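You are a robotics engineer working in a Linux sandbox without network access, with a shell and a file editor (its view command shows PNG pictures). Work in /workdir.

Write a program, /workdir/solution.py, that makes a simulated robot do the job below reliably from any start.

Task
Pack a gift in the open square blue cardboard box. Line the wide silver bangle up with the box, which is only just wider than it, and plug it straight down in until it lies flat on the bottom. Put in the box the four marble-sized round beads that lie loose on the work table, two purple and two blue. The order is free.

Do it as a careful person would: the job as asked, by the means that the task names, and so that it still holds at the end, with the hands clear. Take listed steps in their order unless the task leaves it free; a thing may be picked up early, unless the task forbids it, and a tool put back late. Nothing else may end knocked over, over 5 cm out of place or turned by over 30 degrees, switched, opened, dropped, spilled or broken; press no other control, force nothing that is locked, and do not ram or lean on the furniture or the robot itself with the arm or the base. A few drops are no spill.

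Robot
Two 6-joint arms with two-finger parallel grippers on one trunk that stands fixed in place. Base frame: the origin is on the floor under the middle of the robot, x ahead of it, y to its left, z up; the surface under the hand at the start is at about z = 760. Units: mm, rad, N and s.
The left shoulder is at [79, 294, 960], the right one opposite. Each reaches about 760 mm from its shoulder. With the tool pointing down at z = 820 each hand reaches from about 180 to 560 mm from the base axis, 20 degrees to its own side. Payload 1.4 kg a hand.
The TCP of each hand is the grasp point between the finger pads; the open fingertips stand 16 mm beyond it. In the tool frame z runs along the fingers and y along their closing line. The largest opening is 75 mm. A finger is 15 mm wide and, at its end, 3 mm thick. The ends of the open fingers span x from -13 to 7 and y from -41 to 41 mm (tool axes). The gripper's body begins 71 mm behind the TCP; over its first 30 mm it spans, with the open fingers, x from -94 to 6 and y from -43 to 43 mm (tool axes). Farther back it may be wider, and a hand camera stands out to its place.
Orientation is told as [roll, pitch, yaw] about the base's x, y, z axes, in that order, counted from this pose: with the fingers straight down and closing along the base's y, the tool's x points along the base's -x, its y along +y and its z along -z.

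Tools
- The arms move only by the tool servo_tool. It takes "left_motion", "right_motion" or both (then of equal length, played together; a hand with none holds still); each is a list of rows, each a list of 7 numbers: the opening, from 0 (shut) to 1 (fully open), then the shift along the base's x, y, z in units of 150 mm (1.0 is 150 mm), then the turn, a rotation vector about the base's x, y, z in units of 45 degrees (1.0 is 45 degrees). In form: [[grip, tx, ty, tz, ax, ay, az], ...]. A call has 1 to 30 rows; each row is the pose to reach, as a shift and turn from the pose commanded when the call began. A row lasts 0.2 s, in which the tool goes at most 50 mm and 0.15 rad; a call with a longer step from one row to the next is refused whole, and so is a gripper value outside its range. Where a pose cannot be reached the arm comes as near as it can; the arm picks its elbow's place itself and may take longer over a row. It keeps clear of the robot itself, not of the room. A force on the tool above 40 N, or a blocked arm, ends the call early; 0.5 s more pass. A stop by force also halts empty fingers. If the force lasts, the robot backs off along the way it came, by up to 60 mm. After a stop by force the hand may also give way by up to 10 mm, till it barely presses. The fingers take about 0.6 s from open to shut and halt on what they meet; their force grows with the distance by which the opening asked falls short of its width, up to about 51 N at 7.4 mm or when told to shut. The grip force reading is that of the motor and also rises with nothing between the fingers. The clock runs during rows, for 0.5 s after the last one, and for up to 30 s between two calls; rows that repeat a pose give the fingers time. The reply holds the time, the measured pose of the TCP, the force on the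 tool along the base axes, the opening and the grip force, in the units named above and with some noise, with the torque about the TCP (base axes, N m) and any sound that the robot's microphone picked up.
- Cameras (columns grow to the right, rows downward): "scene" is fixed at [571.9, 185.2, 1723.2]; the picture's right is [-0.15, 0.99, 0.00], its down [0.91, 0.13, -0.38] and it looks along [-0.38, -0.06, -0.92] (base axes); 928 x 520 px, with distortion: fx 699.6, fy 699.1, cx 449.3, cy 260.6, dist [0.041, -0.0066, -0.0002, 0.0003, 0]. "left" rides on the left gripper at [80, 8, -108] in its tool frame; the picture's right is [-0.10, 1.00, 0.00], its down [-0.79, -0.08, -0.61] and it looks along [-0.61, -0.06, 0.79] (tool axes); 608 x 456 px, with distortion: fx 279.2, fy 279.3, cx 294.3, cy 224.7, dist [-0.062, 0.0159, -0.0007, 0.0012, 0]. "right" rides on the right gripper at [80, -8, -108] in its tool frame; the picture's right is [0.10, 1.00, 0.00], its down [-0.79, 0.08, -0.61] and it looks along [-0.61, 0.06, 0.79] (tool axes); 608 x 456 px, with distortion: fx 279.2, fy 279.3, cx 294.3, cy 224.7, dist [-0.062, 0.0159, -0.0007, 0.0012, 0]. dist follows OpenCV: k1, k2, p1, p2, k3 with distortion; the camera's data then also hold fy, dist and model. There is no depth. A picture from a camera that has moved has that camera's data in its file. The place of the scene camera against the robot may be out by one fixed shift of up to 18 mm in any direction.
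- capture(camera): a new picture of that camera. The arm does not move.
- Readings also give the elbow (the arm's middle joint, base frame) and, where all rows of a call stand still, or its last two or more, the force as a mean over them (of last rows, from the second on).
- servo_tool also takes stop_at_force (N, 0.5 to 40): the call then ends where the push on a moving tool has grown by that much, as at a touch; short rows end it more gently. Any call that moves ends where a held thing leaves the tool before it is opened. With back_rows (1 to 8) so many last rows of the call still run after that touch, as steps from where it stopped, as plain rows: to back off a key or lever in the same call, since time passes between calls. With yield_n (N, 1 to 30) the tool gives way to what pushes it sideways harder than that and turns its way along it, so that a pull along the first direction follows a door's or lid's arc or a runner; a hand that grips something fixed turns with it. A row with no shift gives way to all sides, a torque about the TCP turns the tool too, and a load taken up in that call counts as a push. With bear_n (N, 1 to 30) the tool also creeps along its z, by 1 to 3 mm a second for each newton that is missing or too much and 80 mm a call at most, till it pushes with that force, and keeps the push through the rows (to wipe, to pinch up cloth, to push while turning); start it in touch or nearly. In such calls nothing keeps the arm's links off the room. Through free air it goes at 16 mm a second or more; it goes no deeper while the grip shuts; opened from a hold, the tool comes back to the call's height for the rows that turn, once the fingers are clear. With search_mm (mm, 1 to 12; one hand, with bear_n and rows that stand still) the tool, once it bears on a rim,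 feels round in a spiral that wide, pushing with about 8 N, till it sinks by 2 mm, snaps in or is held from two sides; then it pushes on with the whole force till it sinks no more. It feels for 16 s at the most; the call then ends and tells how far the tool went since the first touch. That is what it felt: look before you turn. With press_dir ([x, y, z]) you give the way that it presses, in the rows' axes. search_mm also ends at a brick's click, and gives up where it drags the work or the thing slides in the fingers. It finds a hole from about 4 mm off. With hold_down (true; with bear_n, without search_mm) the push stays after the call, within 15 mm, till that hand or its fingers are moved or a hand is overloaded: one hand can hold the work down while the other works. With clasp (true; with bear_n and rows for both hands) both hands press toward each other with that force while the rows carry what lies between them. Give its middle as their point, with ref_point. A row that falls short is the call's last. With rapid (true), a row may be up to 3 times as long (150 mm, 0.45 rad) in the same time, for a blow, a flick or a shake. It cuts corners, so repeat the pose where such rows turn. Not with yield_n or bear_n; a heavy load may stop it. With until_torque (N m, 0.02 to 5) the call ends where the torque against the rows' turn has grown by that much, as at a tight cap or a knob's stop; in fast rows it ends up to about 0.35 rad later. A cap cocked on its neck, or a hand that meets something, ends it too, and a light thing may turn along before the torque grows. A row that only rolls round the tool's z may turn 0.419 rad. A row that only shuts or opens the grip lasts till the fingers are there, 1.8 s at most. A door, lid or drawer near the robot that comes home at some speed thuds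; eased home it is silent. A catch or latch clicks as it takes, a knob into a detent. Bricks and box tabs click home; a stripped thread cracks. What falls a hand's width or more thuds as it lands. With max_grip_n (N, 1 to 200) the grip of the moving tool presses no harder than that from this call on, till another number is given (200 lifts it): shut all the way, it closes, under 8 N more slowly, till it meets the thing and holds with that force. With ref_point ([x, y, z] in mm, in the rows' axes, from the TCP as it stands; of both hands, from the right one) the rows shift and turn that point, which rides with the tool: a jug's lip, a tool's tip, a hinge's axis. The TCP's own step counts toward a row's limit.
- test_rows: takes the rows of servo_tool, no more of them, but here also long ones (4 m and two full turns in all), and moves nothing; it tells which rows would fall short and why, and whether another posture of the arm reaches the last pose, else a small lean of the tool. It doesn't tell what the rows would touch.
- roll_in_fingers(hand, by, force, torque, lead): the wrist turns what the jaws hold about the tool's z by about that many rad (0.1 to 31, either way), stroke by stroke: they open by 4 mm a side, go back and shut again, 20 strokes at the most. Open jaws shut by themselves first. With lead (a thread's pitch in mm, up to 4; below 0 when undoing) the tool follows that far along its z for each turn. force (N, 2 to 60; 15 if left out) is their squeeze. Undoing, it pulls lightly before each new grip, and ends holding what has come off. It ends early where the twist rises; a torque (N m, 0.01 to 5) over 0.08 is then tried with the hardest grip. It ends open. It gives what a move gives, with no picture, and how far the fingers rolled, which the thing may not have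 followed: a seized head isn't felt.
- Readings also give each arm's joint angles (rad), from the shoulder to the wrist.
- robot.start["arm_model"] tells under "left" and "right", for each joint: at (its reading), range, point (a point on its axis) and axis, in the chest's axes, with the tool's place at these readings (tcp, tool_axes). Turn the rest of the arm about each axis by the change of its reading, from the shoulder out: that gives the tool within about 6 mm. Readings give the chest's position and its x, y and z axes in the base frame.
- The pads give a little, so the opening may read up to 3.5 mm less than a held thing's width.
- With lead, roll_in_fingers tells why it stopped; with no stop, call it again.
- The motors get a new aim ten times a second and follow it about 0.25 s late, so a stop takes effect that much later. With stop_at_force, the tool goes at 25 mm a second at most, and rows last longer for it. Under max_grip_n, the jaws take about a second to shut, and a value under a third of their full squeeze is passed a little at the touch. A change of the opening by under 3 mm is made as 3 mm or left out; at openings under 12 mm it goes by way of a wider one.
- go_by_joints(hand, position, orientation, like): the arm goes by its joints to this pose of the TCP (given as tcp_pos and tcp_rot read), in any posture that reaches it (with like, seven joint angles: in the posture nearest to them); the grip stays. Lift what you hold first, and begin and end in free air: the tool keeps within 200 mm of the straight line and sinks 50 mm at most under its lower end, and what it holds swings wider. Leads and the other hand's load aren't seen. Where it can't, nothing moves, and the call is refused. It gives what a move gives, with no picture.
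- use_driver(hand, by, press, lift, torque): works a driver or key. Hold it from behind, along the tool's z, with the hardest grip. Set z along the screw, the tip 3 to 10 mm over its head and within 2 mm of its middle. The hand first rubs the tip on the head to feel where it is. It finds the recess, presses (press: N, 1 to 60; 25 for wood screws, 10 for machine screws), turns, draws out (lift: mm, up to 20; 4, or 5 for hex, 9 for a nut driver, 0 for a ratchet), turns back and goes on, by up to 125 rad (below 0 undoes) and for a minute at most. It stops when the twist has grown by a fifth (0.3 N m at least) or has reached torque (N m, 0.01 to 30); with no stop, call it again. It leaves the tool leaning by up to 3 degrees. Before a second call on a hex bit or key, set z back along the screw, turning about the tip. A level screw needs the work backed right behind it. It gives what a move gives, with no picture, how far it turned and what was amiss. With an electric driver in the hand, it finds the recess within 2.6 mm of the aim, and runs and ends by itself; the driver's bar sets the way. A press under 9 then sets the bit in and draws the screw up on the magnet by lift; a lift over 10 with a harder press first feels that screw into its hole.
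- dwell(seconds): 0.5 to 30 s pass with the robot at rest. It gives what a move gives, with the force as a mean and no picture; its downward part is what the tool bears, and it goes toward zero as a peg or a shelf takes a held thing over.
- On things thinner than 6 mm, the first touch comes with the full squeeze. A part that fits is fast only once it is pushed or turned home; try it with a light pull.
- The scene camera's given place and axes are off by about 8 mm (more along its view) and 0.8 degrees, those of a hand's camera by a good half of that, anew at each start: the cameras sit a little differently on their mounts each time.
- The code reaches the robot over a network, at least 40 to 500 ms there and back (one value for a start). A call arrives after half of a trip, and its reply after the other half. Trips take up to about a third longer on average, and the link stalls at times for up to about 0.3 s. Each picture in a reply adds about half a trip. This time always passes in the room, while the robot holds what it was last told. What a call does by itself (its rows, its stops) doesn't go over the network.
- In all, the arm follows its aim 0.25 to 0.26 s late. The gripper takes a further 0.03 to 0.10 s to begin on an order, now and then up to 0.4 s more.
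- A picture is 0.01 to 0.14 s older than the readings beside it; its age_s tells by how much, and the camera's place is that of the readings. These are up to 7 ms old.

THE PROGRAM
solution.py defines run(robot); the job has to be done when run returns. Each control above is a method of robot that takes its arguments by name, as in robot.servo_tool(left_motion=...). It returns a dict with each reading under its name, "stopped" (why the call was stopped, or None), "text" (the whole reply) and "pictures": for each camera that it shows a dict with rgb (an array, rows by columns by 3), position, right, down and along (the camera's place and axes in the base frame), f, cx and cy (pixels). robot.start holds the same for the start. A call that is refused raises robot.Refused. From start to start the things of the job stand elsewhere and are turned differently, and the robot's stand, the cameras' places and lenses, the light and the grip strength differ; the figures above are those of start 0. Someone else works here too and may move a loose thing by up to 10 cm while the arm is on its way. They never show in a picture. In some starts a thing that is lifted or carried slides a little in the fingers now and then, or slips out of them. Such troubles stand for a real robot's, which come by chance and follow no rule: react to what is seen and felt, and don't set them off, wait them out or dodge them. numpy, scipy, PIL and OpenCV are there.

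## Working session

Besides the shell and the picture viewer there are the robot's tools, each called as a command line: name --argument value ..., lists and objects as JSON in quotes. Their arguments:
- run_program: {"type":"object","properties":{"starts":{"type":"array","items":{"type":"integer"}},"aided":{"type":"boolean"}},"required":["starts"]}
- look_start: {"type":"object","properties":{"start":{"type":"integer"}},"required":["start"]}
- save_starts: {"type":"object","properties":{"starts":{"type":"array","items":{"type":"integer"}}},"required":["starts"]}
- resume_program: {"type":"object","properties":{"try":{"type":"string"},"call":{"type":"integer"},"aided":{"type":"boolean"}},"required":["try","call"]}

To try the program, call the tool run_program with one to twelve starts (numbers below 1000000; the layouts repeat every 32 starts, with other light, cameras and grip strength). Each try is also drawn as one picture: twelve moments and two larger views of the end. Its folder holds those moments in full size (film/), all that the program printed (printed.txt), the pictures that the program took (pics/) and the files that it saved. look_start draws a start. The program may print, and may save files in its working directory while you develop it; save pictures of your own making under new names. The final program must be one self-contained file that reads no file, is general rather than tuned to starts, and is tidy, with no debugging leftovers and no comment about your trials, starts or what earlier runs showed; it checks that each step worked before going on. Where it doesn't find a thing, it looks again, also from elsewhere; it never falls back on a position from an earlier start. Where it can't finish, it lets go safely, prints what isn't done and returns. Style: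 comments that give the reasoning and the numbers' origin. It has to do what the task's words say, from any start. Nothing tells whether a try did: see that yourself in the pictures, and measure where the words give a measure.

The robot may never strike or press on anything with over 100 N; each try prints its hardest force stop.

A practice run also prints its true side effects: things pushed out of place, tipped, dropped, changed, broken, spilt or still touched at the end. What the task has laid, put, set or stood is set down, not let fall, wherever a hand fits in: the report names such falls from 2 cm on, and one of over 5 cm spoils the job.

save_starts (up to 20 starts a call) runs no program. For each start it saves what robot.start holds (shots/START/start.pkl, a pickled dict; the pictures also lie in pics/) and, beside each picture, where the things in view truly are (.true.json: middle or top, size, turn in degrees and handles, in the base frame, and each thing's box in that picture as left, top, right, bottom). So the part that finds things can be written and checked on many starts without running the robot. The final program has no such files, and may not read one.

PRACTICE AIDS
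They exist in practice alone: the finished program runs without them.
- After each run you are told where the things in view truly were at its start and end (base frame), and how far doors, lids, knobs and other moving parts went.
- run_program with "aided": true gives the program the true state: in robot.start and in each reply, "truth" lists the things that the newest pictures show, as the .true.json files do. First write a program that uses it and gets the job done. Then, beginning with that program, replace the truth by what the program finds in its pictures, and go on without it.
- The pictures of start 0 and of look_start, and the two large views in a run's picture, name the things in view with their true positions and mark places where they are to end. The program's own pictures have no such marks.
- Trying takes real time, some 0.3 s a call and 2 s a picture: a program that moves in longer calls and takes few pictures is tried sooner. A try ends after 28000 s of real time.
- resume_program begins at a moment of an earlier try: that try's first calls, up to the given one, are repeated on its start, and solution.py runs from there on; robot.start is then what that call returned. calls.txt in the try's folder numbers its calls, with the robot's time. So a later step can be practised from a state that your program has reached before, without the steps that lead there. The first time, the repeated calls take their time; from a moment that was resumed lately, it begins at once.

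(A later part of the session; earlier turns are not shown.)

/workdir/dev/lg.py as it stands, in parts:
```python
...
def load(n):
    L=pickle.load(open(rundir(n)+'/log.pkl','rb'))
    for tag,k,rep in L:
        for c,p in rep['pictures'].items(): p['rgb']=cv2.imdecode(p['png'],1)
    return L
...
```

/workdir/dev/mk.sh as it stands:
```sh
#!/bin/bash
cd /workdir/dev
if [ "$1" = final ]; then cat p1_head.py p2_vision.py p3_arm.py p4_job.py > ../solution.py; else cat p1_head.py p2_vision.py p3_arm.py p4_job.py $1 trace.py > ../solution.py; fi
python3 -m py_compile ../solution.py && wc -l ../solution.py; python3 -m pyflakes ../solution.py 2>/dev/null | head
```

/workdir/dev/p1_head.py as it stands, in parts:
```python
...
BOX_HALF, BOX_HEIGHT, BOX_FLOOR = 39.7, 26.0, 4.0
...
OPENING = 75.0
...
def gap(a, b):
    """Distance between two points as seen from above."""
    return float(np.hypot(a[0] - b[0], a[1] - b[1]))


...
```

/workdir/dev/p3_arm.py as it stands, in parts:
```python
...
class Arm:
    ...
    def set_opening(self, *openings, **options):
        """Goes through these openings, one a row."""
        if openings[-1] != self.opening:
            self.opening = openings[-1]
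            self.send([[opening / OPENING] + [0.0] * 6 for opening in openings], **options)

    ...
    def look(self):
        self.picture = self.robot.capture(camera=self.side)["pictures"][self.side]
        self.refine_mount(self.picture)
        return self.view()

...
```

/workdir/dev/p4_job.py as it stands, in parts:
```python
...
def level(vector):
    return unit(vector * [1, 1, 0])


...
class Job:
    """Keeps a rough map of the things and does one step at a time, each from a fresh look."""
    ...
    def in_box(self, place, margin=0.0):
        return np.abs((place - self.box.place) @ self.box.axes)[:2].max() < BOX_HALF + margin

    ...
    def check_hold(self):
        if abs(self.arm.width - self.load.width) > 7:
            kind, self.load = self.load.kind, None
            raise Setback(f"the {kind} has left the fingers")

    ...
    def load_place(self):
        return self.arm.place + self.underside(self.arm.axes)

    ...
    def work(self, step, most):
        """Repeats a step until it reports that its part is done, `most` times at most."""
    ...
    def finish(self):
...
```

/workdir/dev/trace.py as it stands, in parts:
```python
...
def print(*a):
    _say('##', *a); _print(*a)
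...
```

run_program --starts '[64,65,66,67,68,69,70,71]'

```text
start 64: the program ran to its end; ended at 227 s after 163 calls; force stops 0; side effects: none; picture: runs/026_start64/film.png
truly, at the start (base frame, mm): silver bangle middle [436.0, 153.0, 769.0], turned 56.0 degrees; gift box middle [299.0, 93.0, 773.0], turned -158.0 degrees; large amethyst bead middle [273.0, -19.0, 768.0], turned 113.0 degrees; large amethyst bead middle [311.0, 436.0, 768.0], turned -63.0 degrees; large lapis bead middle [455.0, -203.0, 768.0], turned 22.0 degrees; large lapis bead middle [425.0, -38.0, 768.0], turned -152.0 degrees; chain-nose pliers middle [580.0, 147.0, 764.0], turned -90.0 degrees; chain-nose pliers handle middle [616.0, 155.0, 764.0], turned to -0.0 degrees (shut 17.0, open 0.0); peacock pendant middle [588.0, 47.0, 766.0], turned -90.0 degrees; round pendant blank middle [566.0, -32.0, 761.0], turned -90.0 degrees; stone bead link middle [609.0, 63.0, 764.0], turned 90.0 degrees; flat-nose pliers middle [607.0, 373.0, 764.0], turned -18.0 degrees; wire-wrapped silk bead middle [633.0, 84.0, 765.0], turned -128.0 degrees; stone bead link middle [609.0, 32.0, 764.0], turned -90.0 degrees; stone bead link middle [653.0, 100.0, 764.0], turned 45.0 degrees; flat-nose pliers handle middle [610.0, 408.0, 764.0], turned to -0.0 degrees (shut 17.0, open 0.0)
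truly, at the end (base frame, mm): silver bangle middle [306.0, 106.0, 773.0], turned 35.0 degrees; gift box middle [306.0, 106.0, 773.0], turned -157.0 degrees; large amethyst bead middle [325.0, 95.0, 772.0], turned 108.0 degrees; large amethyst bead middle [289.0, 122.0, 772.0], turned -146.0 degrees; large lapis bead middle [298.0, 99.0, 772.0], turned 67.0 degrees; large lapis bead middle [309.0, 112.0, 772.0], turned -148.0 degrees; leather polishing block middle [570.0, -480.0, 772.0], turned -20.0 degrees; flat-nose pliers middle [607.0, 373.0, 764.0], turned -18.0 degrees; flat-nose pliers handle middle [610.0, 408.0, 764.0], turned to -0.0 degrees (shut 17.0, open 0.0); howlite bead middle [560.0, -305.0, 764.0], turned 4.0 degrees; measuring jug middle [620.0, -680.0, 832.0], turned 155.0 degrees; finger ring middle [630.0, -590.0, 762.0], turned -90.0 degrees
truly, parts that move: chain-nose pliers handle turns from 17 (shut) to 0 (open) degrees: -0 at the start, -0 to -0 on the way, -0 at the end; flat-nose pliers handle turns from 17 (shut) to 0 (open) degrees: -0 at the start, -0 to -0 on the way, -0 at the end; round-nose pliers handle turns from 17 (shut) to 0 (open) degrees: -0 at the start, -0 to -0 on the way, -0 at the end; kitchen scale tare button slides from 0 (shut) to 2 (open) mm: -0 at the start, -0 to -0 on the way, -0 at the end
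shove moved 4.4 along 3.5 across 0.7 height 2.8
level [ -2.5  14.4 -11.5] 12.5 1.1
seat -0.1 lean 0.4 seen 0.91
bead set at [-12.   10.  -21.6] for [-12.  10.   0.]
packed 1
bead set at [  7.6  -7.  -20.8] for [ 8. -6.  0.]
packed 2
bead set at [  0.5   4.9 -21.5] for [2. 6. 0.]
packed 3
bead set at [ -9.3  -7.2 -20.9] for [-10.  -8.   0.]
packed 4

start 65: the program ran to its end; ended at 237 s after 157 calls; force stops 0; side effects: none; picture: runs/026_start65/film.png
truly, at the start (base frame, mm): silver bangle middle [380.0, 260.0, 769.0], turned 3.0 degrees; gift box middle [414.0, 48.0, 773.0], turned -94.0 degrees; large amethyst bead middle [313.0, -301.0, 768.0], turned 20.0 degrees; large amethyst bead middle [266.0, 387.0, 768.0], turned 56.0 degrees; large lapis bead middle [296.0, -238.0, 768.0], turned -101.0 degrees; large lapis bead middle [287.0, -132.0, 768.0], turned -18.0 degrees; round pendant blank middle [566.0, -82.0, 761.0], turned -90.0 degrees; peacock pendant middle [588.0, -3.0, 766.0], turned -90.0 degrees; stone bead link middle [609.0, -18.0, 764.0], turned -90.0 degrees; stone bead link middle [609.0, 13.0, 764.0], turned 90.0 degrees; wire-wrapped silk bead middle [626.0, -44.0, 765.0], turned -91.0 degrees; round-nose pliers handle middle [589.0, -265.0, 764.0], turned to -0.0 degrees (shut 17.0, open 0.0); turquoise bead middle [575.0, 405.0, 764.0], turned -43.0 degrees; copper disc middle [565.0, 585.0, 761.0], turned -90.0 degrees; steel bench block middle [590.0, 520.0, 769.0], turned -84.0 degrees; chain-nose pliers middle [580.0, 97.0, 764.0], turned -90.0 degrees
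truly, at the end (base frame, mm): silver bangle middle [400.0, 42.0, 773.0], turned -25.0 degrees; gift box middle [400.0, 42.0, 773.0], turned -93.0 degrees; large amethyst bead middle [410.0, 36.0, 772.0], turned 66.0 degrees; large amethyst bead middle [389.0, 57.0, 772.0], turned 8.0 degrees; large lapis bead middle [395.0, 26.0, 772.0], turned -64.0 degrees; large lapis bead middle [422.0, 51.0, 772.0], turned -98.0 degrees; leather polishing block middle [570.0, -530.0, 772.0], turned -20.0 degrees; copper disc middle [565.0, 585.0, 761.0], turned -90.0 degrees; steel bench block middle [590.0, 520.0, 769.0], turned -84.0 degrees; howlite bead middle [560.0, -355.0, 764.0], turned 4.0 degrees; turquoise bead middle [575.0, 405.0, 764.0], turned -43.0 degrees; copper disc middle [632.0, 573.0, 761.0], turned -90.0 degrees; flat-nose pliers middle [607.0, 323.0, 764.0], turned -18.0 degrees
truly, parts that move: round-nose pliers handle turns from 17 (shut) to 0 (open) degrees: -0 at the start, -0 to -0 on the way, -0 at the end; chain-nose pliers handle turns from 17 (shut) to 0 (open) degrees: -0 at the start, -0 to -0 on the way, -0 at the end; flat-nose pliers handle turns from 17 (shut) to 0 (open) degrees: -0 at the start, -0 to -0 on the way, -0 at the end
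shove moved 4.5 along 2.4 across -0.6 height -0.3
level [-13.5  -2.1 -19.6] 11.3 1.5
seat -0.1 lean 0.4 seen 0.90
bead set at [-11.6   9.6 -20.6] for [-12.   8.   0.]
packed 1
bead set at [  8.7  -6.1 -19.4] for [ 8. -6.  0.]
packed 2
bead set at [ -4.6 -10.2 -21.3] for [ -4. -12.   0.]
packed 3
bead set at [  8.3  -5.  -20.7] for [10. -6.  0.]
packed 4

start 66: the program ran to its end; ended at 264 s after 173 calls; force stops 0; side effects: none; picture: runs/026_start66/film.png
truly, at the start (base frame, mm): silver bangle middle [484.0, 127.0, 769.0], turned -60.0 degrees; gift box middle [496.0, 6.0, 773.0], turned 68.0 degrees; large amethyst bead middle [495.0, -247.0, 768.0], turned -170.0 degrees; large amethyst bead middle [401.0, 363.0, 768.0], turned 63.0 degrees; large lapis bead middle [361.0, -200.0, 768.0], turned 163.0 degrees; large lapis bead middle [478.0, -115.0, 768.0], turned -39.0 degrees; copper disc middle [615.0, 535.0, 761.0], turned -90.0 degrees; round pendant blank middle [616.0, -132.0, 761.0], turned -90.0 degrees; steel bench block middle [640.0, 470.0, 769.0], turned -84.0 degrees
truly, at the end (base frame, mm): silver bangle middle [480.0, 9.0, 773.0], turned -74.0 degrees; gift box middle [480.0, 9.0, 773.0], turned 67.0 degrees; large amethyst bead middle [494.0, 7.0, 772.0], turned -145.0 degrees; large amethyst bead middle [475.0, -11.0, 772.0], turned 10.0 degrees; large lapis bead middle [499.0, 25.0, 772.0], turned 123.0 degrees; large lapis bead middle [472.0, 20.0, 772.0], turned -27.0 degrees; leather polishing block middle [620.0, -580.0, 772.0], turned -20.0 degrees; howlite bead middle [610.0, -405.0, 764.0], turned 4.0 degrees
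truly, parts that move: chain-nose pliers handle turns from 17 (shut) to 0 (open) degrees: -0 at the start, -0 to -0 on the way, -0 at the end; flat-nose pliers handle turns from 17 (shut) to 0 (open) degrees: -0 at the start, -0 to -0 on the way, -0 at the end; round-nose pliers handle turns from 17 (shut) to 0 (open) degrees: -0 at the start, -0 to -0 on the way, -0 at the end
shove moved 5.2 along 2.0 across -0.6 height -2.4
level [-15.2   3.2 -20.6] 12.5 0.9
seat 0.5 lean 0.5 seen 0.92
bead set at [ 11.8   7.7 -19.6] for [12.  8.  0.]
packed 1
bead set at [ -4.2 -11.3 -20.7] for [ -4. -12.   0.]
packed 2
bead set at [19.7  1.3 -7. ] for [10. -6.  0.]
bead set at [  8.6   1.6 -19.7] for [10. -2.  0.]
packed 3
bead set at [ -7.6   7.9 -20.4] for [-10.   2.   0.]
packed 4

start 67: the program ran to its end; ended at 268 s after 186 calls; force stops 0; side effects: none; picture: runs/026_start67/film.png
truly, at the start (base frame, mm): silver bangle middle [518.0, 104.0, 769.0], turned 138.0 degrees; gift box middle [435.0, -146.0, 773.0], turned -68.0 degrees; large amethyst bead middle [323.0, -186.0, 768.0], turned -155.0 degrees; large amethyst bead middle [318.0, 111.0, 768.0], turned -5.0 degrees; large lapis bead middle [440.0, -237.0, 768.0], turned 9.0 degrees; large lapis bead middle [332.0, -87.0, 768.0], turned 64.0 degrees; round pendant blank middle [616.0, -132.0, 761.0], turned -90.0 degrees; round-nose pliers handle middle [639.0, -315.0, 764.0], turned to -0.0 degrees (shut 17.0, open 0.0); peacock pendant middle [638.0, -53.0, 766.0], turned -90.0 degrees; howlite bead middle [610.0, -405.0, 764.0], turned 4.0 degrees; stone bead link middle [659.0, -68.0, 764.0], turned -90.0 degrees; turquoise bead middle [625.0, 355.0, 764.0], turned -43.0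 degrees; round-nose pliers middle [663.0, -342.0, 764.0], turned 28.0 degrees; wire-wrapped silk bead middle [676.0, -94.0, 765.0], turned -91.0 degrees; steel bench block middle [640.0, 470.0, 769.0], turned -84.0 degrees; stone bead link middle [659.0, -37.0, 764.0], turned 90.0 degrees
truly, at the end (base frame, mm): silver bangle middle [426.0, -158.0, 773.0], turned 90.0 degrees; gift box middle [426.0, -158.0, 773.0], turned -68.0 degrees; large amethyst bead middle [446.0, -147.0, 772.0], turned -178.0 degrees; large amethyst bead middle [424.0, -148.0, 772.0], turned -42.0 degrees; large lapis bead middle [408.0, -166.0, 772.0], turned 26.0 degrees; large lapis bead middle [435.0, -181.0, 772.0], turned 17.0 degrees; leather polishing block middle [620.0, -580.0, 772.0], turned -20.0 degrees; howlite bead middle [610.0, -405.0, 764.0], turned 4.0 degrees
truly, parts that move: round-nose pliers handle turns from 17 (shut) to 0 (open) degrees: -0 at the start, -0 to -0 on the way, -0 at the end; chain-nose pliers handle turns from 17 (shut) to 0 (open) degrees: -0 at the start, -0 to -0 on the way, -0 at the end; flat-nose pliers handle turns from 17 (shut) to 0 (open) degrees: -0 at the start, -0 to -0 on the way, -0 at the end
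shove moved 4.8 along 2.7 across -1.3 height 1.5
level [-10.8  -9.2 -13.9] 12.7 2.1
seat -0.7 lean 1.3 seen 0.90
bead set at [-11.5  -5.7 -21.3] for [-12.  -6.   0.]
packed 1
bead set at [ 13.    6.2 -21.3] for [12.  6.  0.]
packed 2
bead set at [  2.7  -9.8 -20.9] for [  2. -10.   0.]
packed 3
bead set at [ -0.9  11.4 -20.6] for [-2. 12.  0.]
packed 4

start 68: the program ran to its end; ended at 255 s after 152 calls; force stops 0; side effects: none; picture: runs/026_start68/film.png
truly, at the start (base frame, mm): silver bangle middle [415.0, 219.0, 769.0], turned -154.0 degrees; gift box middle [400.0, 99.0, 773.0], turned -13.0 degrees; large amethyst bead middle [444.0, -73.0, 768.0], turned 154.0 degrees; large amethyst bead middle [374.0, 376.0, 768.0], turned 71.0 degrees; large lapis bead middle [326.0, -343.0, 768.0], turned -115.0 degrees; large lapis bead middle [351.0, -215.0, 768.0], turned 129.0 degrees; chain-nose pliers middle [630.0, 147.0, 764.0], turned -90.0 degrees; chain-nose pliers handle middle [666.0, 155.0, 764.0], turned to -0.0 degrees (shut 17.0, open 0.0); round pendant blank middle [616.0, -32.0, 761.0], turned -90.0 degrees; round-nose pliers handle middle [639.0, -215.0, 764.0], turned to -0.0 degrees (shut 17.0, open 0.0); howlite bead middle [610.0, -305.0, 764.0], turned 4.0 degrees; flat-nose pliers middle [657.0, 373.0, 764.0], turned -18.0 degrees; stone bead link middle [659.0, 63.0, 764.0], turned 90.0 degrees; round-nose pliers middle [663.0, -242.0, 764.0], turned 28.0 degrees; wire-wrapped silk bead middle [683.0, 84.0, 765.0], turned -128.0 degrees; stone bead link middle [703.0, 100.0, 764.0], turned 45.0 degrees
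truly, at the end (base frame, mm): silver bangle middle [385.0, 95.0, 773.0], turned -171.0 degrees; gift box middle [385.0, 95.0, 773.0], turned -13.0 degrees; large amethyst bead middle [398.0, 94.0, 772.0], turned 174.0 degrees; large amethyst bead middle [372.0, 96.0, 772.0], turned 23.0 degrees; large lapis bead middle [384.0, 82.0, 772.0], turned -49.0 degrees; large lapis bead middle [383.0, 110.0, 772.0], turned 162.0 degrees; leather polishing block middle [620.0, -480.0, 772.0], turned -20.0 degrees
truly, parts that move: chain-nose pliers handle turns from 17 (shut) to 0 (open) degrees: -0 at the start, -0 to -0 on the way, -0 at the end; round-nose pliers handle turns from 17 (shut) to 0 (open) degrees: -0 at the start, -0 to -0 on the way, -0 at the end; flat-nose pliers handle turns from 17 (shut) to 0 (open) degrees: -0 at the start, -0 to -0 on the way, -0 at the end; kitchen scale tare button slides from 0 (shut) to 2 (open) mm: -0 at the start, -0 to -0 on the way, -0 at the end
shove moved 3.9 along 3.9 across -0.6 height -0.3
level [-15.5  -1.5 -15.1] 14.0 1.4
seat 0.7 lean 0.8 seen 0.86
bead set at [-12.9   6.5 -20.5] for [-14.   8.   0.]
packed 1
bead set at [  8.1  -4.8 -19.9] for [10. -6.  0.]
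packed 2
bead set at [  1.9  12.2 -20.1] for [ 0. 12.  0.]
packed 3
bead set at [ 11.8  -2.4 -20.5] for [12. -2.  0.]
packed 4

start 69: the program ran to its end; ended at 218 s after 155 calls; force stops 0; side effects: none; picture: runs/026_start69/film.png
truly, at the start (base frame, mm): silver bangle middle [390.0, 85.0, 769.0], turned -42.0 degrees; gift box middle [354.0, -109.0, 773.0], turned 83.0 degrees; large amethyst bead middle [343.0, -247.0, 768.0], turned -40.0 degrees; large amethyst bead middle [446.0, 268.0, 768.0], turned 79.0 degrees; large lapis bead middle [406.0, -257.0, 768.0], turned -53.0 degrees; large lapis bead middle [422.0, -113.0, 768.0], turned 19.0 degrees; round pendant blank middle [616.0, -132.0, 761.0], turned -90.0 degrees; round-nose pliers handle middle [639.0, -315.0, 764.0], turned to -0.0 degrees (shut 17.0, open 0.0); copper disc middle [615.0, 535.0, 761.0], turned -90.0 degrees; steel bench block middle [640.0, 470.0, 769.0], turned -84.0 degrees; round-nose pliers middle [663.0, -342.0, 764.0], turned 28.0 degrees; peacock pendant middle [638.0, -53.0, 766.0], turned -90.0 degrees; flat-nose pliers middle [657.0, 273.0, 764.0], turned -18.0 degrees; stone bead link middle [659.0, -68.0, 764.0], turned -90.0 degrees; copper disc middle [655.0, 550.0, 761.0], turned -90.0 degrees; wire-wrapped silk bead middle [676.0, -94.0, 765.0], turned -91.0 degrees
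truly, at the end (base frame, mm): silver bangle middle [335.0, -107.0, 773.0], turned -62.0 degrees; gift box middle [335.0, -107.0, 773.0], turned 81.0 degrees; large amethyst bead middle [316.0, -117.0, 772.0], turned -29.0 degrees; large amethyst bead middle [343.0, -121.0, 772.0], turned 28.0 degrees; large lapis bead middle [351.0, -89.0, 772.0], turned -27.0 degrees; large lapis bead middle [330.0, -102.0, 772.0], turned 27.0 degrees; leather polishing block middle [620.0, -580.0, 772.0], turned -20.0 degrees; copper disc middle [615.0, 535.0, 761.0], turned -90.0 degrees; howlite bead middle [610.0, -405.0, 764.0], turned 4.0 degrees; steel bench block middle [640.0, 470.0, 769.0], turned -84.0 degrees
truly, parts that move: round-nose pliers handle turns from 17 (shut) to 0 (open) degrees: -0 at the start, -0 to -0 on the way, -0 at the end; chain-nose pliers handle turns from 17 (shut) to 0 (open) degrees: -0 at the start, -0 to -0 on the way, -0 at the end; flat-nose pliers handle turns from 17 (shut) to 0 (open) degrees: -0 at the start, -0 to -0 on the way, -0 at the end
shove moved 5.0 along 2.9 across 0.6 height 2.7
level [-17.6   1.  -13.4] 11.8 -0.8
seat 0.6 lean 1.0 seen 0.85
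bead set at [-12.1  -9.2 -21.2] for [-12. -10.   0.]
packed 1
bead set at [ 10.4   5.7 -21.1] for [10.  6.  0.]
packed 2
bead set at [ -6.5   4.2 -20.8] for [-6.  4.  0.]
packed 3
bead set at [  6.2 -12.9 -19.9] for [  4. -12.   0.]
packed 4

start 70: the program ran to its end; ended at 262 s after 175 calls; force stops 0; side effects: none; picture: runs/026_start70/film.png
truly, at the start (base frame, mm): silver bangle middle [572.0, 180.0, 769.0], turned 54.0 degrees; gift box middle [489.0, 11.0, 773.0], turned -121.0 degrees; large amethyst bead middle [529.0, -111.0, 768.0], turned -75.0 degrees; large amethyst bead middle [464.0, 362.0, 768.0], turned -29.0 degrees; large lapis bead middle [562.0, -248.0, 768.0], turned -148.0 degrees; large lapis bead middle [399.0, -128.0, 768.0], turned 121.0 degrees; round pendant blank middle [666.0, -82.0, 761.0], turned -90.0 degrees
truly, at the end (base frame, mm): silver bangle middle [475.0, 12.0, 773.0], turned 35.0 degrees; gift box middle [475.0, 11.0, 773.0], turned -120.0 degrees; large amethyst bead middle [478.0, 22.0, 772.0], turned -61.0 degrees; large amethyst bead middle [457.0, 23.0, 772.0], turned 157.0 degrees; large lapis bead middle [472.0, 1.0, 772.0], turned -115.0 degrees; large lapis bead middle [494.0, 26.0, 772.0], turned 151.0 degrees
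truly, parts that move: chain-nose pliers handle turns from 17 (shut) to 0 (open) degrees: -0 at the start, -0 to -0 on the way, -0 at the end; flat-nose pliers handle turns from 17 (shut) to 0 (open) degrees: -0 at the start, -0 to -0 on the way, -0 at the end; round-nose pliers handle turns from 17 (shut) to 0 (open) degrees: -0 at the start, -0 to -0 on the way, -0 at the end; kitchen scale tare button slides from 0 (shut) to 2 (open) mm: -0 at the start, -0 to -0 on the way, -0 at the end
shove moved 7.8 along -0.1 across -0.4 height -1.7
level [ -9.4   3.4 -15.6] 8.2 3.6
seat -0.4 lean 0.8 seen 0.93
bead set at [-10.8   7.3 -21.2] for [-12.   8.   0.]
packed 1
bead set at [  9.1  -5.5 -20.2] for [10. -8.  0.]
packed 2
bead set at [  0.2  -3.9 -10.1] for [ -4. -10.   0.]
bead set at [ -0.1  -7.3 -20.9] for [ -2. -10.   0.]
packed 3
bead set at [  7.3   9.3 -10.4] for [8. 8. 0.]
bead set at [  4.   10.8 -19.7] for [ 4. 10.  0.]
packed 4

start 71: the program ran to its end; ended at 222 s after 155 calls; force stops 0; side effects: none; picture: runs/026_start71/film.png
truly, at the start (base frame, mm): silver bangle middle [425.0, 197.0, 769.0], turned -160.0 degrees; gift box middle [360.0, -37.0, 773.0], turned -1.0 degrees; large amethyst bead middle [357.0, -112.0, 768.0], turned -134.0 degrees; large amethyst bead middle [455.0, 306.0, 768.0], turned -79.0 degrees; large lapis bead middle [328.0, -175.0, 768.0], turned -144.0 degrees; large lapis bead middle [364.0, -180.0, 768.0], turned 100.0 degrees; round pendant blank middle [566.0, -82.0, 761.0], turned -90.0 degrees; round-nose pliers handle middle [589.0, -265.0, 764.0], turned to -0.0 degrees (shut 17.0, open 0.0); turquoise bead middle [575.0, 405.0, 764.0], turned -43.0 degrees; copper disc middle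 [565.0, 585.0, 761.0], turned -90.0 degrees; steel bench block middle [590.0, 520.0, 769.0], turned -84.0 degrees; round-nose pliers middle [613.0, -292.0, 764.0], turned 28.0 degrees; peacock pendant middle [588.0, -2.0, 766.0], turned -90.0 degrees; stone bead link middle [609.0, -18.0, 764.0], turned -90.0 degrees; wire-wrapped silk bead middle [626.0, -43.0, 765.0], turned -91.0 degrees; flat-nose pliers middle [607.0, 323.0, 764.0], turned -18.0 degrees
truly, at the end (base frame, mm): silver bangle middle [366.0, -18.0, 773.0], turned 167.0 degrees; gift box middle [366.0, -18.0, 773.0], turned -2.0 degrees; large amethyst bead middle [359.0, -9.0, 772.0], turned -124.0 degrees; large amethyst bead middle [387.0, -29.0, 772.0], turned -139.0 degrees; large lapis bead middle [353.0, -30.0, 772.0], turned -124.0 degrees; large lapis bead middle [377.0, 1.0, 772.0], turned 118.0 degrees; leather polishing block middle [570.0, -530.0, 772.0], turned -20.0 degrees; copper disc middle [565.0, 585.0, 761.0], turned -90.0 degrees; howlite bead middle [560.0, -355.0, 764.0], turned 4.0 degrees; steel bench block middle [590.0, 520.0, 769.0], turned -84.0 degrees; turquoise bead middle [575.0, 405.0, 764.0], turned -43.0 degrees; copper disc middle [605.0, 600.0, 761.0], turned -90.0 degrees; flat-nose pliers middle [607.0, 323.0, 764.0], turned -18.0 degrees; copper disc middle [632.0, 573.0, 761.0], turned -90.0 degrees; flat-nose pliers handle middle [610.0, 358.0, 764.0], turned to -0.0 degrees (shut 17.0, open 0.0)
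truly, parts that move: round-nose pliers handle turns from 17 (shut) to 0 (open) degrees: -0 at the start, -0 to -0 on the way, -0 at the end; flat-nose pliers handle turns from 17 (shut) to 0 (open) degrees: -0 at the start, -0 to -0 on the way, -0 at the end; chain-nose pliers handle turns from 17 (shut) to 0 (open) degrees: -0 at the start, -0 to -0 on the way, -0 at the end
shove moved 4.1 along 3.2 across 0.0 height 0.9
level [  2.5  12.3 -17.1] 10.7 2.2
seat 0.2 lean 0.5 seen 0.86
bead set at [ 11.5 -10.6 -21.2] for [ 10. -10.   0.]
packed 1
bead set at [ -5.8   9.9 -20.5] for [-6. 10.  0.]
packed 2
bead set at [ -9.4  -7.7 -21.2] for [-10.  -8.   0.]
packed 3
bead set at [18.7  7.9 -6.7] for [10.  0.  0.]
bead set at [ -6.    9.7 -20.8] for [-6. 10.  0.]
packed 4
```

View /workdir/runs/026_start70/film.png

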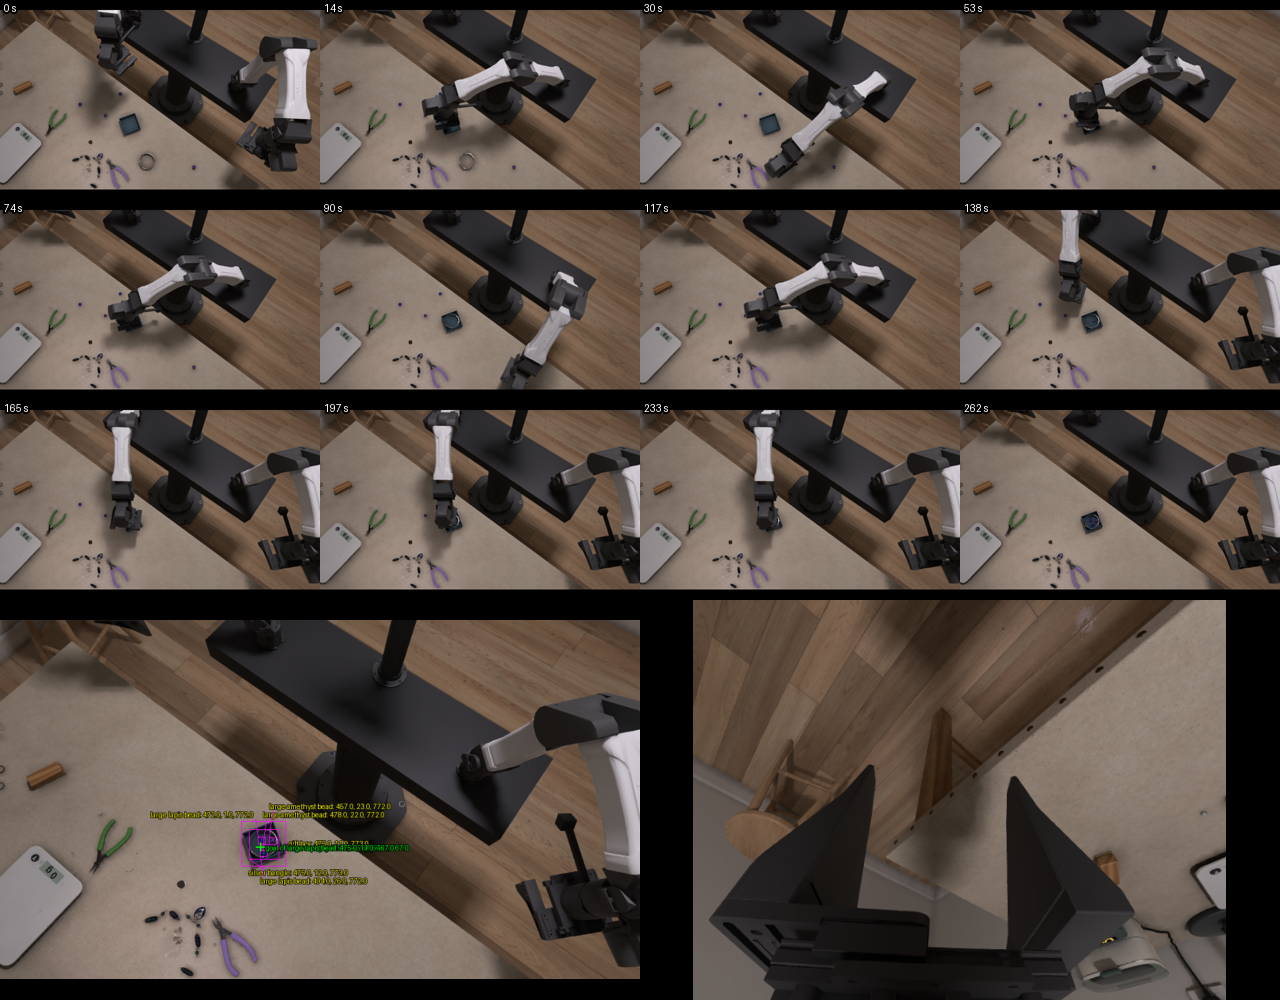

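```bash
cd /workdir/dev; cat only_bangle.py; cat > inject.py <<'E'

# ---- dev: drop the bangle once, at a phase chosen by layout
def run(robot):
    job = Job(robot)
    box = [t for t in robot.start['truth'] if t['name'] == 'gift box'][0]['centre']
    PH = {(299, 93): 'half', (414, 48): 'near', (496, 6): 'h20', (435, -146): 'h12', (400, 99): 'h2', (354, -109): 'edge', (489, 11): 'shove', (360, -37): 'h20'}
    phase = PH[min(PH, key=lambda k: gap(k, box))]
    print('phase', phase)
    state = dict(done=False)
    carry, shove = job.carry, job.shove
    def drop():
        state['done'] = True
        a = job.arm; a.set_opening(20.0); a.set_opening(OPENING); print('dropped'); a.look()
        job.check_hold()
    def new_carry(place, rise, axes, *a):
        if not state['done'] and job.load.kind == 'bangle' and job.in_box(place):
            here = job.load_place(); d = level(here - place)
            if phase in ('half', 'near', 'edge'):
                carry(place + d * dict(half=85, near=55, edge=25)[phase], rise, axes); drop()
            carry(place, rise, axes, *a)
            if phase == f'h{rise - BOX_HEIGHT:.0f}': drop()
        else: carry(place, rise, axes, *a)
    def new_shove(*a):
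        r = shove(*a)
        if not state['done']: drop()
        return r
    job.carry, job.shove = new_carry, new_shove
    job.work(job.bangle_step, 9)
    job.finish()
E
./mk.sh inject.py
```

```text
def run(robot):
    job = Job(robot)
    job.work(job.bangle_step, 4)
    job.park()
1592 ../solution.py
```

run_program --starts '[0,1,2,3,4,5,6,7]' --aided true

```text
start 0: the program ran to its end; ended at 113 s after 70 calls; force stops 0; side effects: none; picture: runs/027_start0/film.png
truly, at the start (base frame, mm): silver bangle middle [436.0, 153.0, 769.0], turned 56.0 degrees; gift box middle [299.0, 93.0, 773.0], turned -158.0 degrees; large amethyst bead middle [273.0, -19.0, 768.0], turned 113.0 degrees; large amethyst bead middle [311.0, 436.0, 768.0], turned -63.0 degrees; large lapis bead middle [455.0, -203.0, 768.0], turned 22.0 degrees; large lapis bead middle [425.0, -38.0, 768.0], turned -152.0 degrees; chain-nose pliers middle [580.0, 147.0, 764.0], turned -90.0 degrees; chain-nose pliers handle middle [616.0, 155.0, 764.0], turned to -0.0 degrees (shut 17.0, open 0.0); peacock pendant middle [588.0, 47.0, 766.0], turned -90.0 degrees; round pendant blank middle [566.0, -32.0, 761.0], turned -90.0 degrees; flat-nose pliers middle [607.0, 373.0, 764.0], turned -18.0 degrees; stone bead link middle [609.0, 63.0, 764.0], turned 90.0 degrees; wire-wrapped silk bead middle [633.0, 84.0, 765.0], turned -128.0 degrees; stone bead link middle [609.0, 32.0, 764.0], turned -90.0 degrees; stone bead link middle [653.0, 100.0, 764.0], turned 45.0 degrees; flat-nose pliers handle middle [610.0, 408.0, 764.0], turned to -0.0 degrees (shut 17.0, open 0.0)
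truly, at the end (base frame, mm): silver bangle middle [299.0, 113.0, 773.0], turned 25.0 degrees; gift box middle [299.0, 113.0, 773.0], turned -160.0 degrees; large amethyst bead middle [273.0, -19.0, 768.0], turned 113.0 degrees; large amethyst bead middle [311.0, 436.0, 768.0], turned -63.0 degrees; large lapis bead middle [455.0, -203.0, 768.0], turned 22.0 degrees; large lapis bead middle [425.0, -38.0, 768.0], turned -152.0 degrees; leather polishing block middle [570.0, -480.0, 772.0], turned -20.0 degrees; howlite bead middle [560.0, -305.0, 764.0], turned 4.0 degrees; measuring jug middle [620.0, -680.0, 832.0], turned 155.0 degrees
truly, parts that move: chain-nose pliers handle turns from 17 (shut) to 0 (open) degrees: -0 at the start, -0 to -0 on the way, -0 at the end; flat-nose pliers handle turns from 17 (shut) to 0 (open) degrees: -0 at the start, -0 to -0 on the way, -0 at the end; round-nose pliers handle turns from 17 (shut) to 0 (open) degrees: -0 at the start, -0 to -0 on the way, -0 at the end
phase half
dropped
the bangle has left the fingers
shove moved 4.7 along 3.0 across 0.8 height 2.2
level [ -2.5  15.6 -13.3] 13.7 1.4
seat 0.1 lean 0.6 seen 0.89
Not done: only 0 of the 4 beads are seen in the box.

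start 1: the program ran to its end; ended at 288 s after 194 calls; force stops 0; side effects: none; picture: runs/027_start1/film.png
truly, at the start (base frame, mm): silver bangle middle [380.0, 260.0, 769.0], turned 3.0 degrees; gift box middle [414.0, 48.0, 773.0], turned -94.0 degrees; large amethyst bead middle [313.0, -301.0, 768.0], turned 20.0 degrees; large amethyst bead middle [266.0, 387.0, 768.0], turned 56.0 degrees; large lapis bead middle [296.0, -238.0, 768.0], turned -101.0 degrees; large lapis bead middle [287.0, -132.0, 768.0], turned -18.0 degrees; round pendant blank middle [566.0, -82.0, 761.0], turned -90.0 degrees; peacock pendant middle [588.0, -3.0, 766.0], turned -90.0 degrees; chain-nose pliers middle [580.0, 97.0, 764.0], turned -90.0 degrees; round-nose pliers handle middle [589.0, -265.0, 764.0], turned to -0.0 degrees (shut 17.0, open 0.0); stone bead link middle [609.0, -18.0, 764.0], turned -90.0 degrees; wire-wrapped silk bead middle [626.0, -44.0, 765.0], turned -91.0 degrees; stone bead link middle [609.0, 13.0, 764.0], turned 90.0 degrees; stone bead link middle [639.0, -68.0, 764.0], turned 174.0 degrees; round-nose pliers middle [613.0, -292.0, 764.0], turned 28.0 degrees; howlite bead middle [560.0, -355.0, 764.0], turned 4.0 degrees
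truly, at the end (base frame, mm): silver bangle middle [426.0, 10.0, 774.0], turned -6.0 degrees; gift box middle [426.0, 10.0, 773.0], turned -100.0 degrees; large amethyst bead middle [313.0, -301.0, 768.0], turned 20.0 degrees; large amethyst bead middle [266.0, 387.0, 768.0], turned 56.0 degrees; large lapis bead middle [296.0, -238.0, 768.0], turned -101.0 degrees; large lapis bead middle [287.0, -132.0, 768.0], turned -18.0 degrees; leather polishing block middle [570.0, -530.0, 772.0], turned -20.0 degrees; howlite bead middle [560.0, -355.0, 764.0], turned 4.0 degrees
truly, parts that move: round-nose pliers handle turns from 17 (shut) to 0 (open) degrees: -0 at the start, -0 to -0 on the way, -0 at the end; chain-nose pliers handle turns from 17 (shut) to 0 (open) degrees: -0 at the start, -0 to -0 on the way, -0 at the end; flat-nose pliers handle turns from 17 (shut) to 0 (open) degrees: -0 at the start, -0 to -0 on the way, -0 at the end; caliper slide slides from 0 (shut) to 100 (open) mm: 22 at the start, 22 to 22 on the way, 22 at the end
phase near
dropped
the bangle has left the fingers
the fingers didn't catch the bangle
shove moved 1.3 along 6.2 across -0.5 height -1.6
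shove moved 2.1 along 5.6 across 0.6 height -0.6
shove moved -0.1 along 7.8 across 1.6 height 0.8
the bangle doesn't find the box's mouth
shove moved 9.9 along -2.7 across -7.9 height -1.0
shove moved 8.2 along -1.9 across -7.9 height 0.7
level [-6.1  5.4 -8.9] 1.1 6.3
seat 11.6 lean 16.6 seen 0.64
seat 0.6 lean 1.3 seen 0.95
Not done: only 0 of the 4 beads are seen in the box.

start 2: the program ran to its end; ended at 144 s after 65 calls; force stops 0; side effects: none; picture: runs/027_start2/film.png
truly, at the start (base frame, mm): silver bangle middle [484.0, 127.0, 769.0], turned -60.0 degrees; gift box middle [496.0, 6.0, 773.0], turned 68.0 degrees; large amethyst bead middle [495.0, -247.0, 768.0], turned -170.0 degrees; large amethyst bead middle [401.0, 363.0, 768.0], turned 63.0 degrees; large lapis bead middle [361.0, -200.0, 768.0], turned 163.0 degrees; large lapis bead middle [478.0, -115.0, 768.0], turned -39.0 degrees; round pendant blank middle [616.0, -132.0, 761.0], turned -90.0 degrees; peacock pendant middle [638.0, -53.0, 766.0], turned -90.0 degrees; stone bead link middle [659.0, -68.0, 764.0], turned -90.0 degrees; chain-nose pliers middle [630.0, 47.0, 764.0], turned -90.0 degrees; stone bead link middle [659.0, -37.0, 764.0], turned 90.0 degrees; wire-wrapped silk bead middle [676.0, -94.0, 765.0], turned -91.0 degrees; round-nose pliers handle middle [639.0, -315.0, 764.0], turned to -0.0 degrees (shut 17.0, open 0.0); flat-nose pliers middle [657.0, 273.0, 764.0], turned -18.0 degrees
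truly, at the end (base frame, mm): silver bangle middle [557.0, 14.0, 787.0], turned -63.0 degrees; gift box middle [556.0, 12.0, 773.0], turned 68.0 degrees; large amethyst bead middle [495.0, -247.0, 768.0], turned -170.0 degrees; large amethyst bead middle [401.0, 363.0, 768.0], turned 63.0 degrees; large lapis bead middle [361.0, -200.0, 768.0], turned 163.0 degrees; large lapis bead middle [478.0, -115.0, 768.0], turned -39.0 degrees; leather polishing block middle [620.0, -580.0, 772.0], turned -20.0 degrees; howlite bead middle [610.0, -405.0, 764.0], turned 4.0 degrees
truly, parts that move: round-nose pliers handle turns from 17 (shut) to 0 (open) degrees: -0 at the start, -0 to -0 on the way, -0 at the end; chain-nose pliers handle turns from 17 (shut) to 0 (open) degrees: -0 at the start, -0 to -0 on the way, -0 at the end; flat-nose pliers handle turns from 17 (shut) to 0 (open) degrees: -0 at the start, -0 to -0 on the way, -0 at the end
phase h20
dropped
the bangle has left the fingers
seat 6.5 lean 8.8 seen 0.46
the right arm doesn't reach the box
seat 6.4 lean 8.4 seen 0.47
the right arm doesn't reach the box
seat 6.3 lean 8.6 seen 0.48
the right arm doesn't reach the box
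seat 6.4 lean 8.5 seen 0.42
the right arm doesn't reach the box
seat 6.6 lean 9.4 seen 0.45
the right arm doesn't reach the box
seat 6.6 lean 8.6 seen 0.37
the right arm doesn't reach the box
seat 6.5 lean 8.9 seen 0.44
the right arm doesn't reach the box
seat 6.4 lean 8.8 seen 0.52
the right arm doesn't reach the box
Not done: the bangle isn't seen on the bottom of the box.
Not done: only 0 of the 4 beads are seen in the box.

start 3: the program ran to its end; ended at 123 s after 76 calls; force stops 0; side effects: none; picture: runs/027_start3/film.png
truly, at the start (base frame, mm): silver bangle middle [518.0, 104.0, 769.0], turned 138.0 degrees; gift box middle [435.0, -146.0, 773.0], turned -68.0 degrees; large amethyst bead middle [323.0, -186.0, 768.0], turned -155.0 degrees; large amethyst bead middle [318.0, 111.0, 768.0], turned -5.0 degrees; large lapis bead middle [440.0, -237.0, 768.0], turned 9.0 degrees; large lapis bead middle [332.0, -87.0, 768.0], turned 64.0 degrees; round pendant blank middle [616.0, -132.0, 761.0], turned -90.0 degrees; copper disc middle [615.0, 535.0, 761.0], turned -90.0 degrees; steel bench block middle [640.0, 470.0, 769.0], turned -84.0 degrees; peacock pendant middle [638.0, -53.0, 766.0], turned -90.0 degrees; flat-nose pliers middle [657.0, 273.0, 764.0], turned -18.0 degrees
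truly, at the end (base frame, mm): silver bangle middle [426.0, -159.0, 773.0], turned 93.0 degrees; gift box middle [426.0, -159.0, 773.0], turned -68.0 degrees; large amethyst bead middle [323.0, -186.0, 768.0], turned -155.0 degrees; large amethyst bead middle [318.0, 111.0, 768.0], turned -5.0 degrees; large lapis bead middle [440.0, -237.0, 768.0], turned 9.0 degrees; large lapis bead middle [332.0, -87.0, 768.0], turned 64.0 degrees; leather polishing block middle [620.0, -580.0, 772.0], turned -20.0 degrees; howlite bead middle [610.0, -405.0, 764.0], turned 4.0 degrees
truly, parts that move: round-nose pliers handle turns from 17 (shut) to 0 (open) degrees: -0 at the start, -0 to -0 on the way, -0 at the end; chain-nose pliers handle turns from 17 (shut) to 0 (open) degrees: -0 at the start, -0 to -0 on the way, -0 at the end; flat-nose pliers handle turns from 17 (shut) to 0 (open) degrees: -0 at the start, -0 to -0 on the way, -0 at the end
phase h12
shove moved 3.9 along 3.6 across -1.9 height 1.1
dropped
level [ -9.7  -8.3 -15.2] 11.4 0.7
seat -0.5 lean 1.3 seen 0.92
Not done: only 0 of the 4 beads are seen in the box.

start 4: the program ran to its end; ended at 115 s after 80 calls; force stops 0; side effects: none; picture: runs/027_start4/film.png
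truly, at the start (base frame, mm): silver bangle middle [415.0, 219.0, 769.0], turned -154.0 degrees; gift box middle [400.0, 99.0, 773.0], turned -13.0 degrees; large amethyst bead middle [444.0, -73.0, 768.0], turned 154.0 degrees; large amethyst bead middle [374.0, 376.0, 768.0], turned 71.0 degrees; large lapis bead middle [326.0, -343.0, 768.0], turned -115.0 degrees; large lapis bead middle [351.0, -215.0, 768.0], turned 129.0 degrees; chain-nose pliers middle [630.0, 147.0, 764.0], turned -90.0 degrees; peacock pendant middle [638.0, 47.0, 766.0], turned -90.0 degrees; round pendant blank middle [616.0, -32.0, 761.0], turned -90.0 degrees; chain-nose pliers handle middle [666.0, 155.0, 764.0], turned to -0.0 degrees (shut 17.0, open 0.0); stone bead link middle [659.0, 63.0, 764.0], turned 90.0 degrees; stone bead link middle [659.0, 32.0, 764.0], turned -90.0 degrees; wire-wrapped silk bead middle [683.0, 84.0, 765.0], turned -128.0 degrees; round-nose pliers handle middle [639.0, -215.0, 764.0], turned to -0.0 degrees (shut 17.0, open 0.0)
truly, at the end (base frame, mm): silver bangle middle [409.0, 119.0, 786.0], turned -173.0 degrees; gift box middle [406.0, 105.0, 773.0], turned -11.0 degrees; large amethyst bead middle [444.0, -73.0, 768.0], turned 154.0 degrees; large amethyst bead middle [374.0, 376.0, 768.0], turned 71.0 degrees; large lapis bead middle [326.0, -343.0, 768.0], turned -115.0 degrees; large lapis bead middle [351.0, -215.0, 768.0], turned 129.0 degrees; leather polishing block middle [620.0, -480.0, 772.0], turned -20.0 degrees; copper disc middle [615.0, 635.0, 761.0], turned -90.0 degrees; steel bench block middle [640.0, 570.0, 769.0], turned -84.0 degrees
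truly, parts that move: chain-nose pliers handle turns from 17 (shut) to 0 (open) degrees: -0 at the start, -0 to -0 on the way, -0 at the end; round-nose pliers handle turns from 17 (shut) to 0 (open) degrees: -0 at the start, -0 to -0 on the way, -0 at the end; flat-nose pliers handle turns from 17 (shut) to 0 (open) degrees: -0 at the start, -0 to -0 on the way, -0 at the end; kitchen scale tare button slides from 0 (shut) to 2 (open) mm: -0 at the start, -0 to -0 on the way, -0 at the end
phase h2
dropped
the bangle has left the fingers
the bangle can't be found
Not done: the bangle isn't seen on the bottom of the box.
Not done: only 0 of the 4 beads are seen in the box.

start 5: the program ran to its end; ended at 130 s after 90 calls; force stops 0; side effects: none; picture: runs/027_start5/film.png
truly, at the start (base frame, mm): silver bangle middle [390.0, 85.0, 769.0], turned -42.0 degrees; gift box middle [354.0, -109.0, 773.0], turned 83.0 degrees; large amethyst bead middle [343.0, -247.0, 768.0], turned -40.0 degrees; large amethyst bead middle [446.0, 268.0, 768.0], turned 79.0 degrees; large lapis bead middle [406.0, -257.0, 768.0], turned -53.0 degrees; large lapis bead middle [422.0, -113.0, 768.0], turned 19.0 degrees; round pendant blank middle [616.0, -132.0, 761.0], turned -90.0 degrees; round-nose pliers handle middle [639.0, -315.0, 764.0], turned to -0.0 degrees (shut 17.0, open 0.0); peacock pendant middle [638.0, -53.0, 766.0], turned -90.0 degrees; round-nose pliers middle [663.0, -342.0, 764.0], turned 28.0 degrees; copper disc middle [615.0, 535.0, 761.0], turned -90.0 degrees; turquoise bead middle [625.0, 355.0, 764.0], turned -43.0 degrees; stone bead link middle [659.0, -68.0, 764.0], turned -90.0 degrees; steel bench block middle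 [640.0, 470.0, 769.0], turned -84.0 degrees; wire-wrapped silk bead middle [676.0, -94.0, 765.0], turned -91.0 degrees; stone bead link middle [689.0, -118.0, 764.0], turned 174.0 degrees
truly, at the end (base frame, mm): silver bangle middle [355.0, -91.0, 787.0], turned -69.0 degrees; gift box middle [354.0, -109.0, 773.0], turned 83.0 degrees; large amethyst bead middle [343.0, -247.0, 768.0], turned -40.0 degrees; large amethyst bead middle [446.0, 268.0, 768.0], turned 79.0 degrees; large lapis bead middle [406.0, -257.0, 768.0], turned -53.0 degrees; large lapis bead middle [422.0, -113.0, 768.0], turned 19.0 degrees; copper disc middle [615.0, 535.0, 761.0], turned -90.0 degrees; leather polishing block middle [620.0, -580.0, 772.0], turned -20.0 degrees; howlite bead middle [610.0, -405.0, 764.0], turned 4.0 degrees; steel bench block middle [640.0, 470.0, 769.0], turned -84.0 degrees
truly, parts that move: round-nose pliers handle turns from 17 (shut) to 0 (open) degrees: -0 at the start, -0 to -0 on the way, -0 at the end; chain-nose pliers handle turns from 17 (shut) to 0 (open) degrees: -0 at the start, -0 to -0 on the way, -0 at the end; flat-nose pliers handle turns from 17 (shut) to 0 (open) degrees: -0 at the start, -0 to -0 on the way, -0 at the end; kitchen scale tare button slides from 0 (shut) to 2 (open) mm: -0 at the start, -0 to -0 on the way, -0 at the end
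phase edge
dropped
the bangle has left the fingers
neither arm reaches what is left
the bangle can't be found
Not done: the bangle isn't seen on the bottom of the box.
Not done: only 0 of the 4 beads are seen in the box.

start 6: the program ran to its end; ended at 143 s after 89 calls; force stops 0; side effects: none; picture: runs/027_start6/film.png
truly, at the start (base frame, mm): silver bangle middle [572.0, 180.0, 769.0], turned 54.0 degrees; gift box middle [489.0, 11.0, 773.0], turned -121.0 degrees; large amethyst bead middle [529.0, -111.0, 768.0], turned -75.0 degrees; large amethyst bead middle [464.0, 362.0, 768.0], turned -29.0 degrees; large lapis bead middle [562.0, -248.0, 768.0], turned -147.0 degrees; large lapis bead middle [399.0, -128.0, 768.0], turned 121.0 degrees
truly, at the end (base frame, mm): silver bangle middle [480.0, 4.0, 773.0], turned 38.0 degrees; gift box middle [480.0, 4.0, 773.0], turned -117.0 degrees; large amethyst bead middle [529.0, -111.0, 768.0], turned -75.0 degrees; large amethyst bead middle [464.0, 362.0, 768.0], turned -29.0 degrees; large lapis bead middle [562.0, -248.0, 768.0], turned -147.0 degrees; large lapis bead middle [399.0, -128.0, 768.0], turned 121.0 degrees
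truly, parts that move: chain-nose pliers handle turns from 17 (shut) to 0 (open) degrees: -0 at the start, -0 to -0 on the way, -0 at the end; flat-nose pliers handle turns from 17 (shut) to 0 (open) degrees: -0 at the start, -0 to -0 on the way, -0 at the end
phase shove
shove moved 7.9 along 1.2 across -1.7 height -2.0
dropped
the bangle has left the fingers
seat 15.1 lean 9.0 seen 0.44
seat 1.3 lean 4.4 seen 0.93
seat -0.3 lean 1.0 seen 0.92
Not done: only 0 of the 4 beads are seen in the box.

start 7: the program ran to its end; ended at 97 s after 79 calls; force stops 0; side effects: none; picture: runs/027_start7/film.png
truly, at the start (base frame, mm): silver bangle middle [425.0, 197.0, 769.0], turned -160.0 degrees; gift box middle [360.0, -37.0, 773.0], turned -1.0 degrees; large amethyst bead middle [357.0, -112.0, 768.0], turned -134.0 degrees; large amethyst bead middle [455.0, 306.0, 768.0], turned -79.0 degrees; large lapis bead middle [328.0, -175.0, 768.0], turned -144.0 degrees; large lapis bead middle [364.0, -180.0, 768.0], turned 100.0 degrees; round pendant blank middle [566.0, -82.0, 761.0], turned -90.0 degrees; peacock pendant middle [588.0, -3.0, 766.0], turned -90.0 degrees; round-nose pliers handle middle [589.0, -265.0, 764.0], turned to -0.0 degrees (shut 17.0, open 0.0); stone bead link middle [609.0, -18.0, 764.0], turned -90.0 degrees; wire-wrapped silk bead middle [626.0, -44.0, 765.0], turned -91.0 degrees; stone bead link middle [609.0, 13.0, 764.0], turned 90.0 degrees; stone bead link middle [639.0, -68.0, 764.0], turned 174.0 degrees; round-nose pliers middle [613.0, -292.0, 764.0], turned 28.0 degrees; howlite bead middle [560.0, -355.0, 764.0], turned 4.0 degrees; turquoise bead middle [575.0, 405.0, 764.0], turned -43.0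 degrees
truly, at the end (base frame, mm): silver bangle middle [361.0, -35.0, 787.0], turned 167.0 degrees; gift box middle [360.0, -37.0, 773.0], turned -1.0 degrees; large amethyst bead middle [357.0, -112.0, 768.0], turned -134.0 degrees; large amethyst bead middle [455.0, 306.0, 768.0], turned -79.0 degrees; large lapis bead middle [328.0, -175.0, 768.0], turned -144.0 degrees; large lapis bead middle [364.0, -180.0, 768.0], turned 100.0 degrees; leather polishing block middle [570.0, -530.0, 772.0], turned -20.0 degrees; copper disc middle [565.0, 585.0, 761.0], turned -90.0 degrees; steel bench block middle [590.0, 520.0, 769.0], turned -84.0 degrees; howlite bead middle [560.0, -355.0, 764.0], turned 4.0 degrees; turquoise bead middle [575.0, 405.0, 764.0], turned -43.0 degrees; copper disc middle [605.0, 600.0, 761.0], turned -90.0 degrees; copper disc middle [632.0, 573.0, 761.0], turned -90.0 degrees; flat-nose pliers middle [607.0, 323.0, 764.0], turned -18.0 degrees; flat-nose pliers handle middle [610.0, 358.0, 764.0], turned to -0.0 degrees (shut 17.0, open 0.0); finger ring middle [630.0, -640.0, 762.0], turned -90.0 degrees
truly, parts that move: round-nose pliers handle turns from 17 (shut) to 0 (open) degrees: -0 at the start, -0 to -0 on the way, -0 at the end; flat-nose pliers handle turns from 17 (shut) to 0 (open) degrees: -0 at the start, -0 to -0 on the way, -0 at the end; chain-nose pliers handle turns from 17 (shut) to 0 (open) degrees: -0 at the start, -0 to -0 on the way, -0 at the end; caliper slide slides from 0 (shut) to 100 (open) mm: 22 at the start, 22 to 22 on the way, 22 at the end; kitchen scale tare button slides from 0 (shut) to 2 (open) mm: -0 at the start, -0 to -0 on the way, -0 at the end
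phase h20
dropped
the bangle has left the fingers
the bangle can't be found
Not done: the bangle isn't seen on the bottom of the box.
Not done: only 0 of the 4 beads are seen in the box.
```

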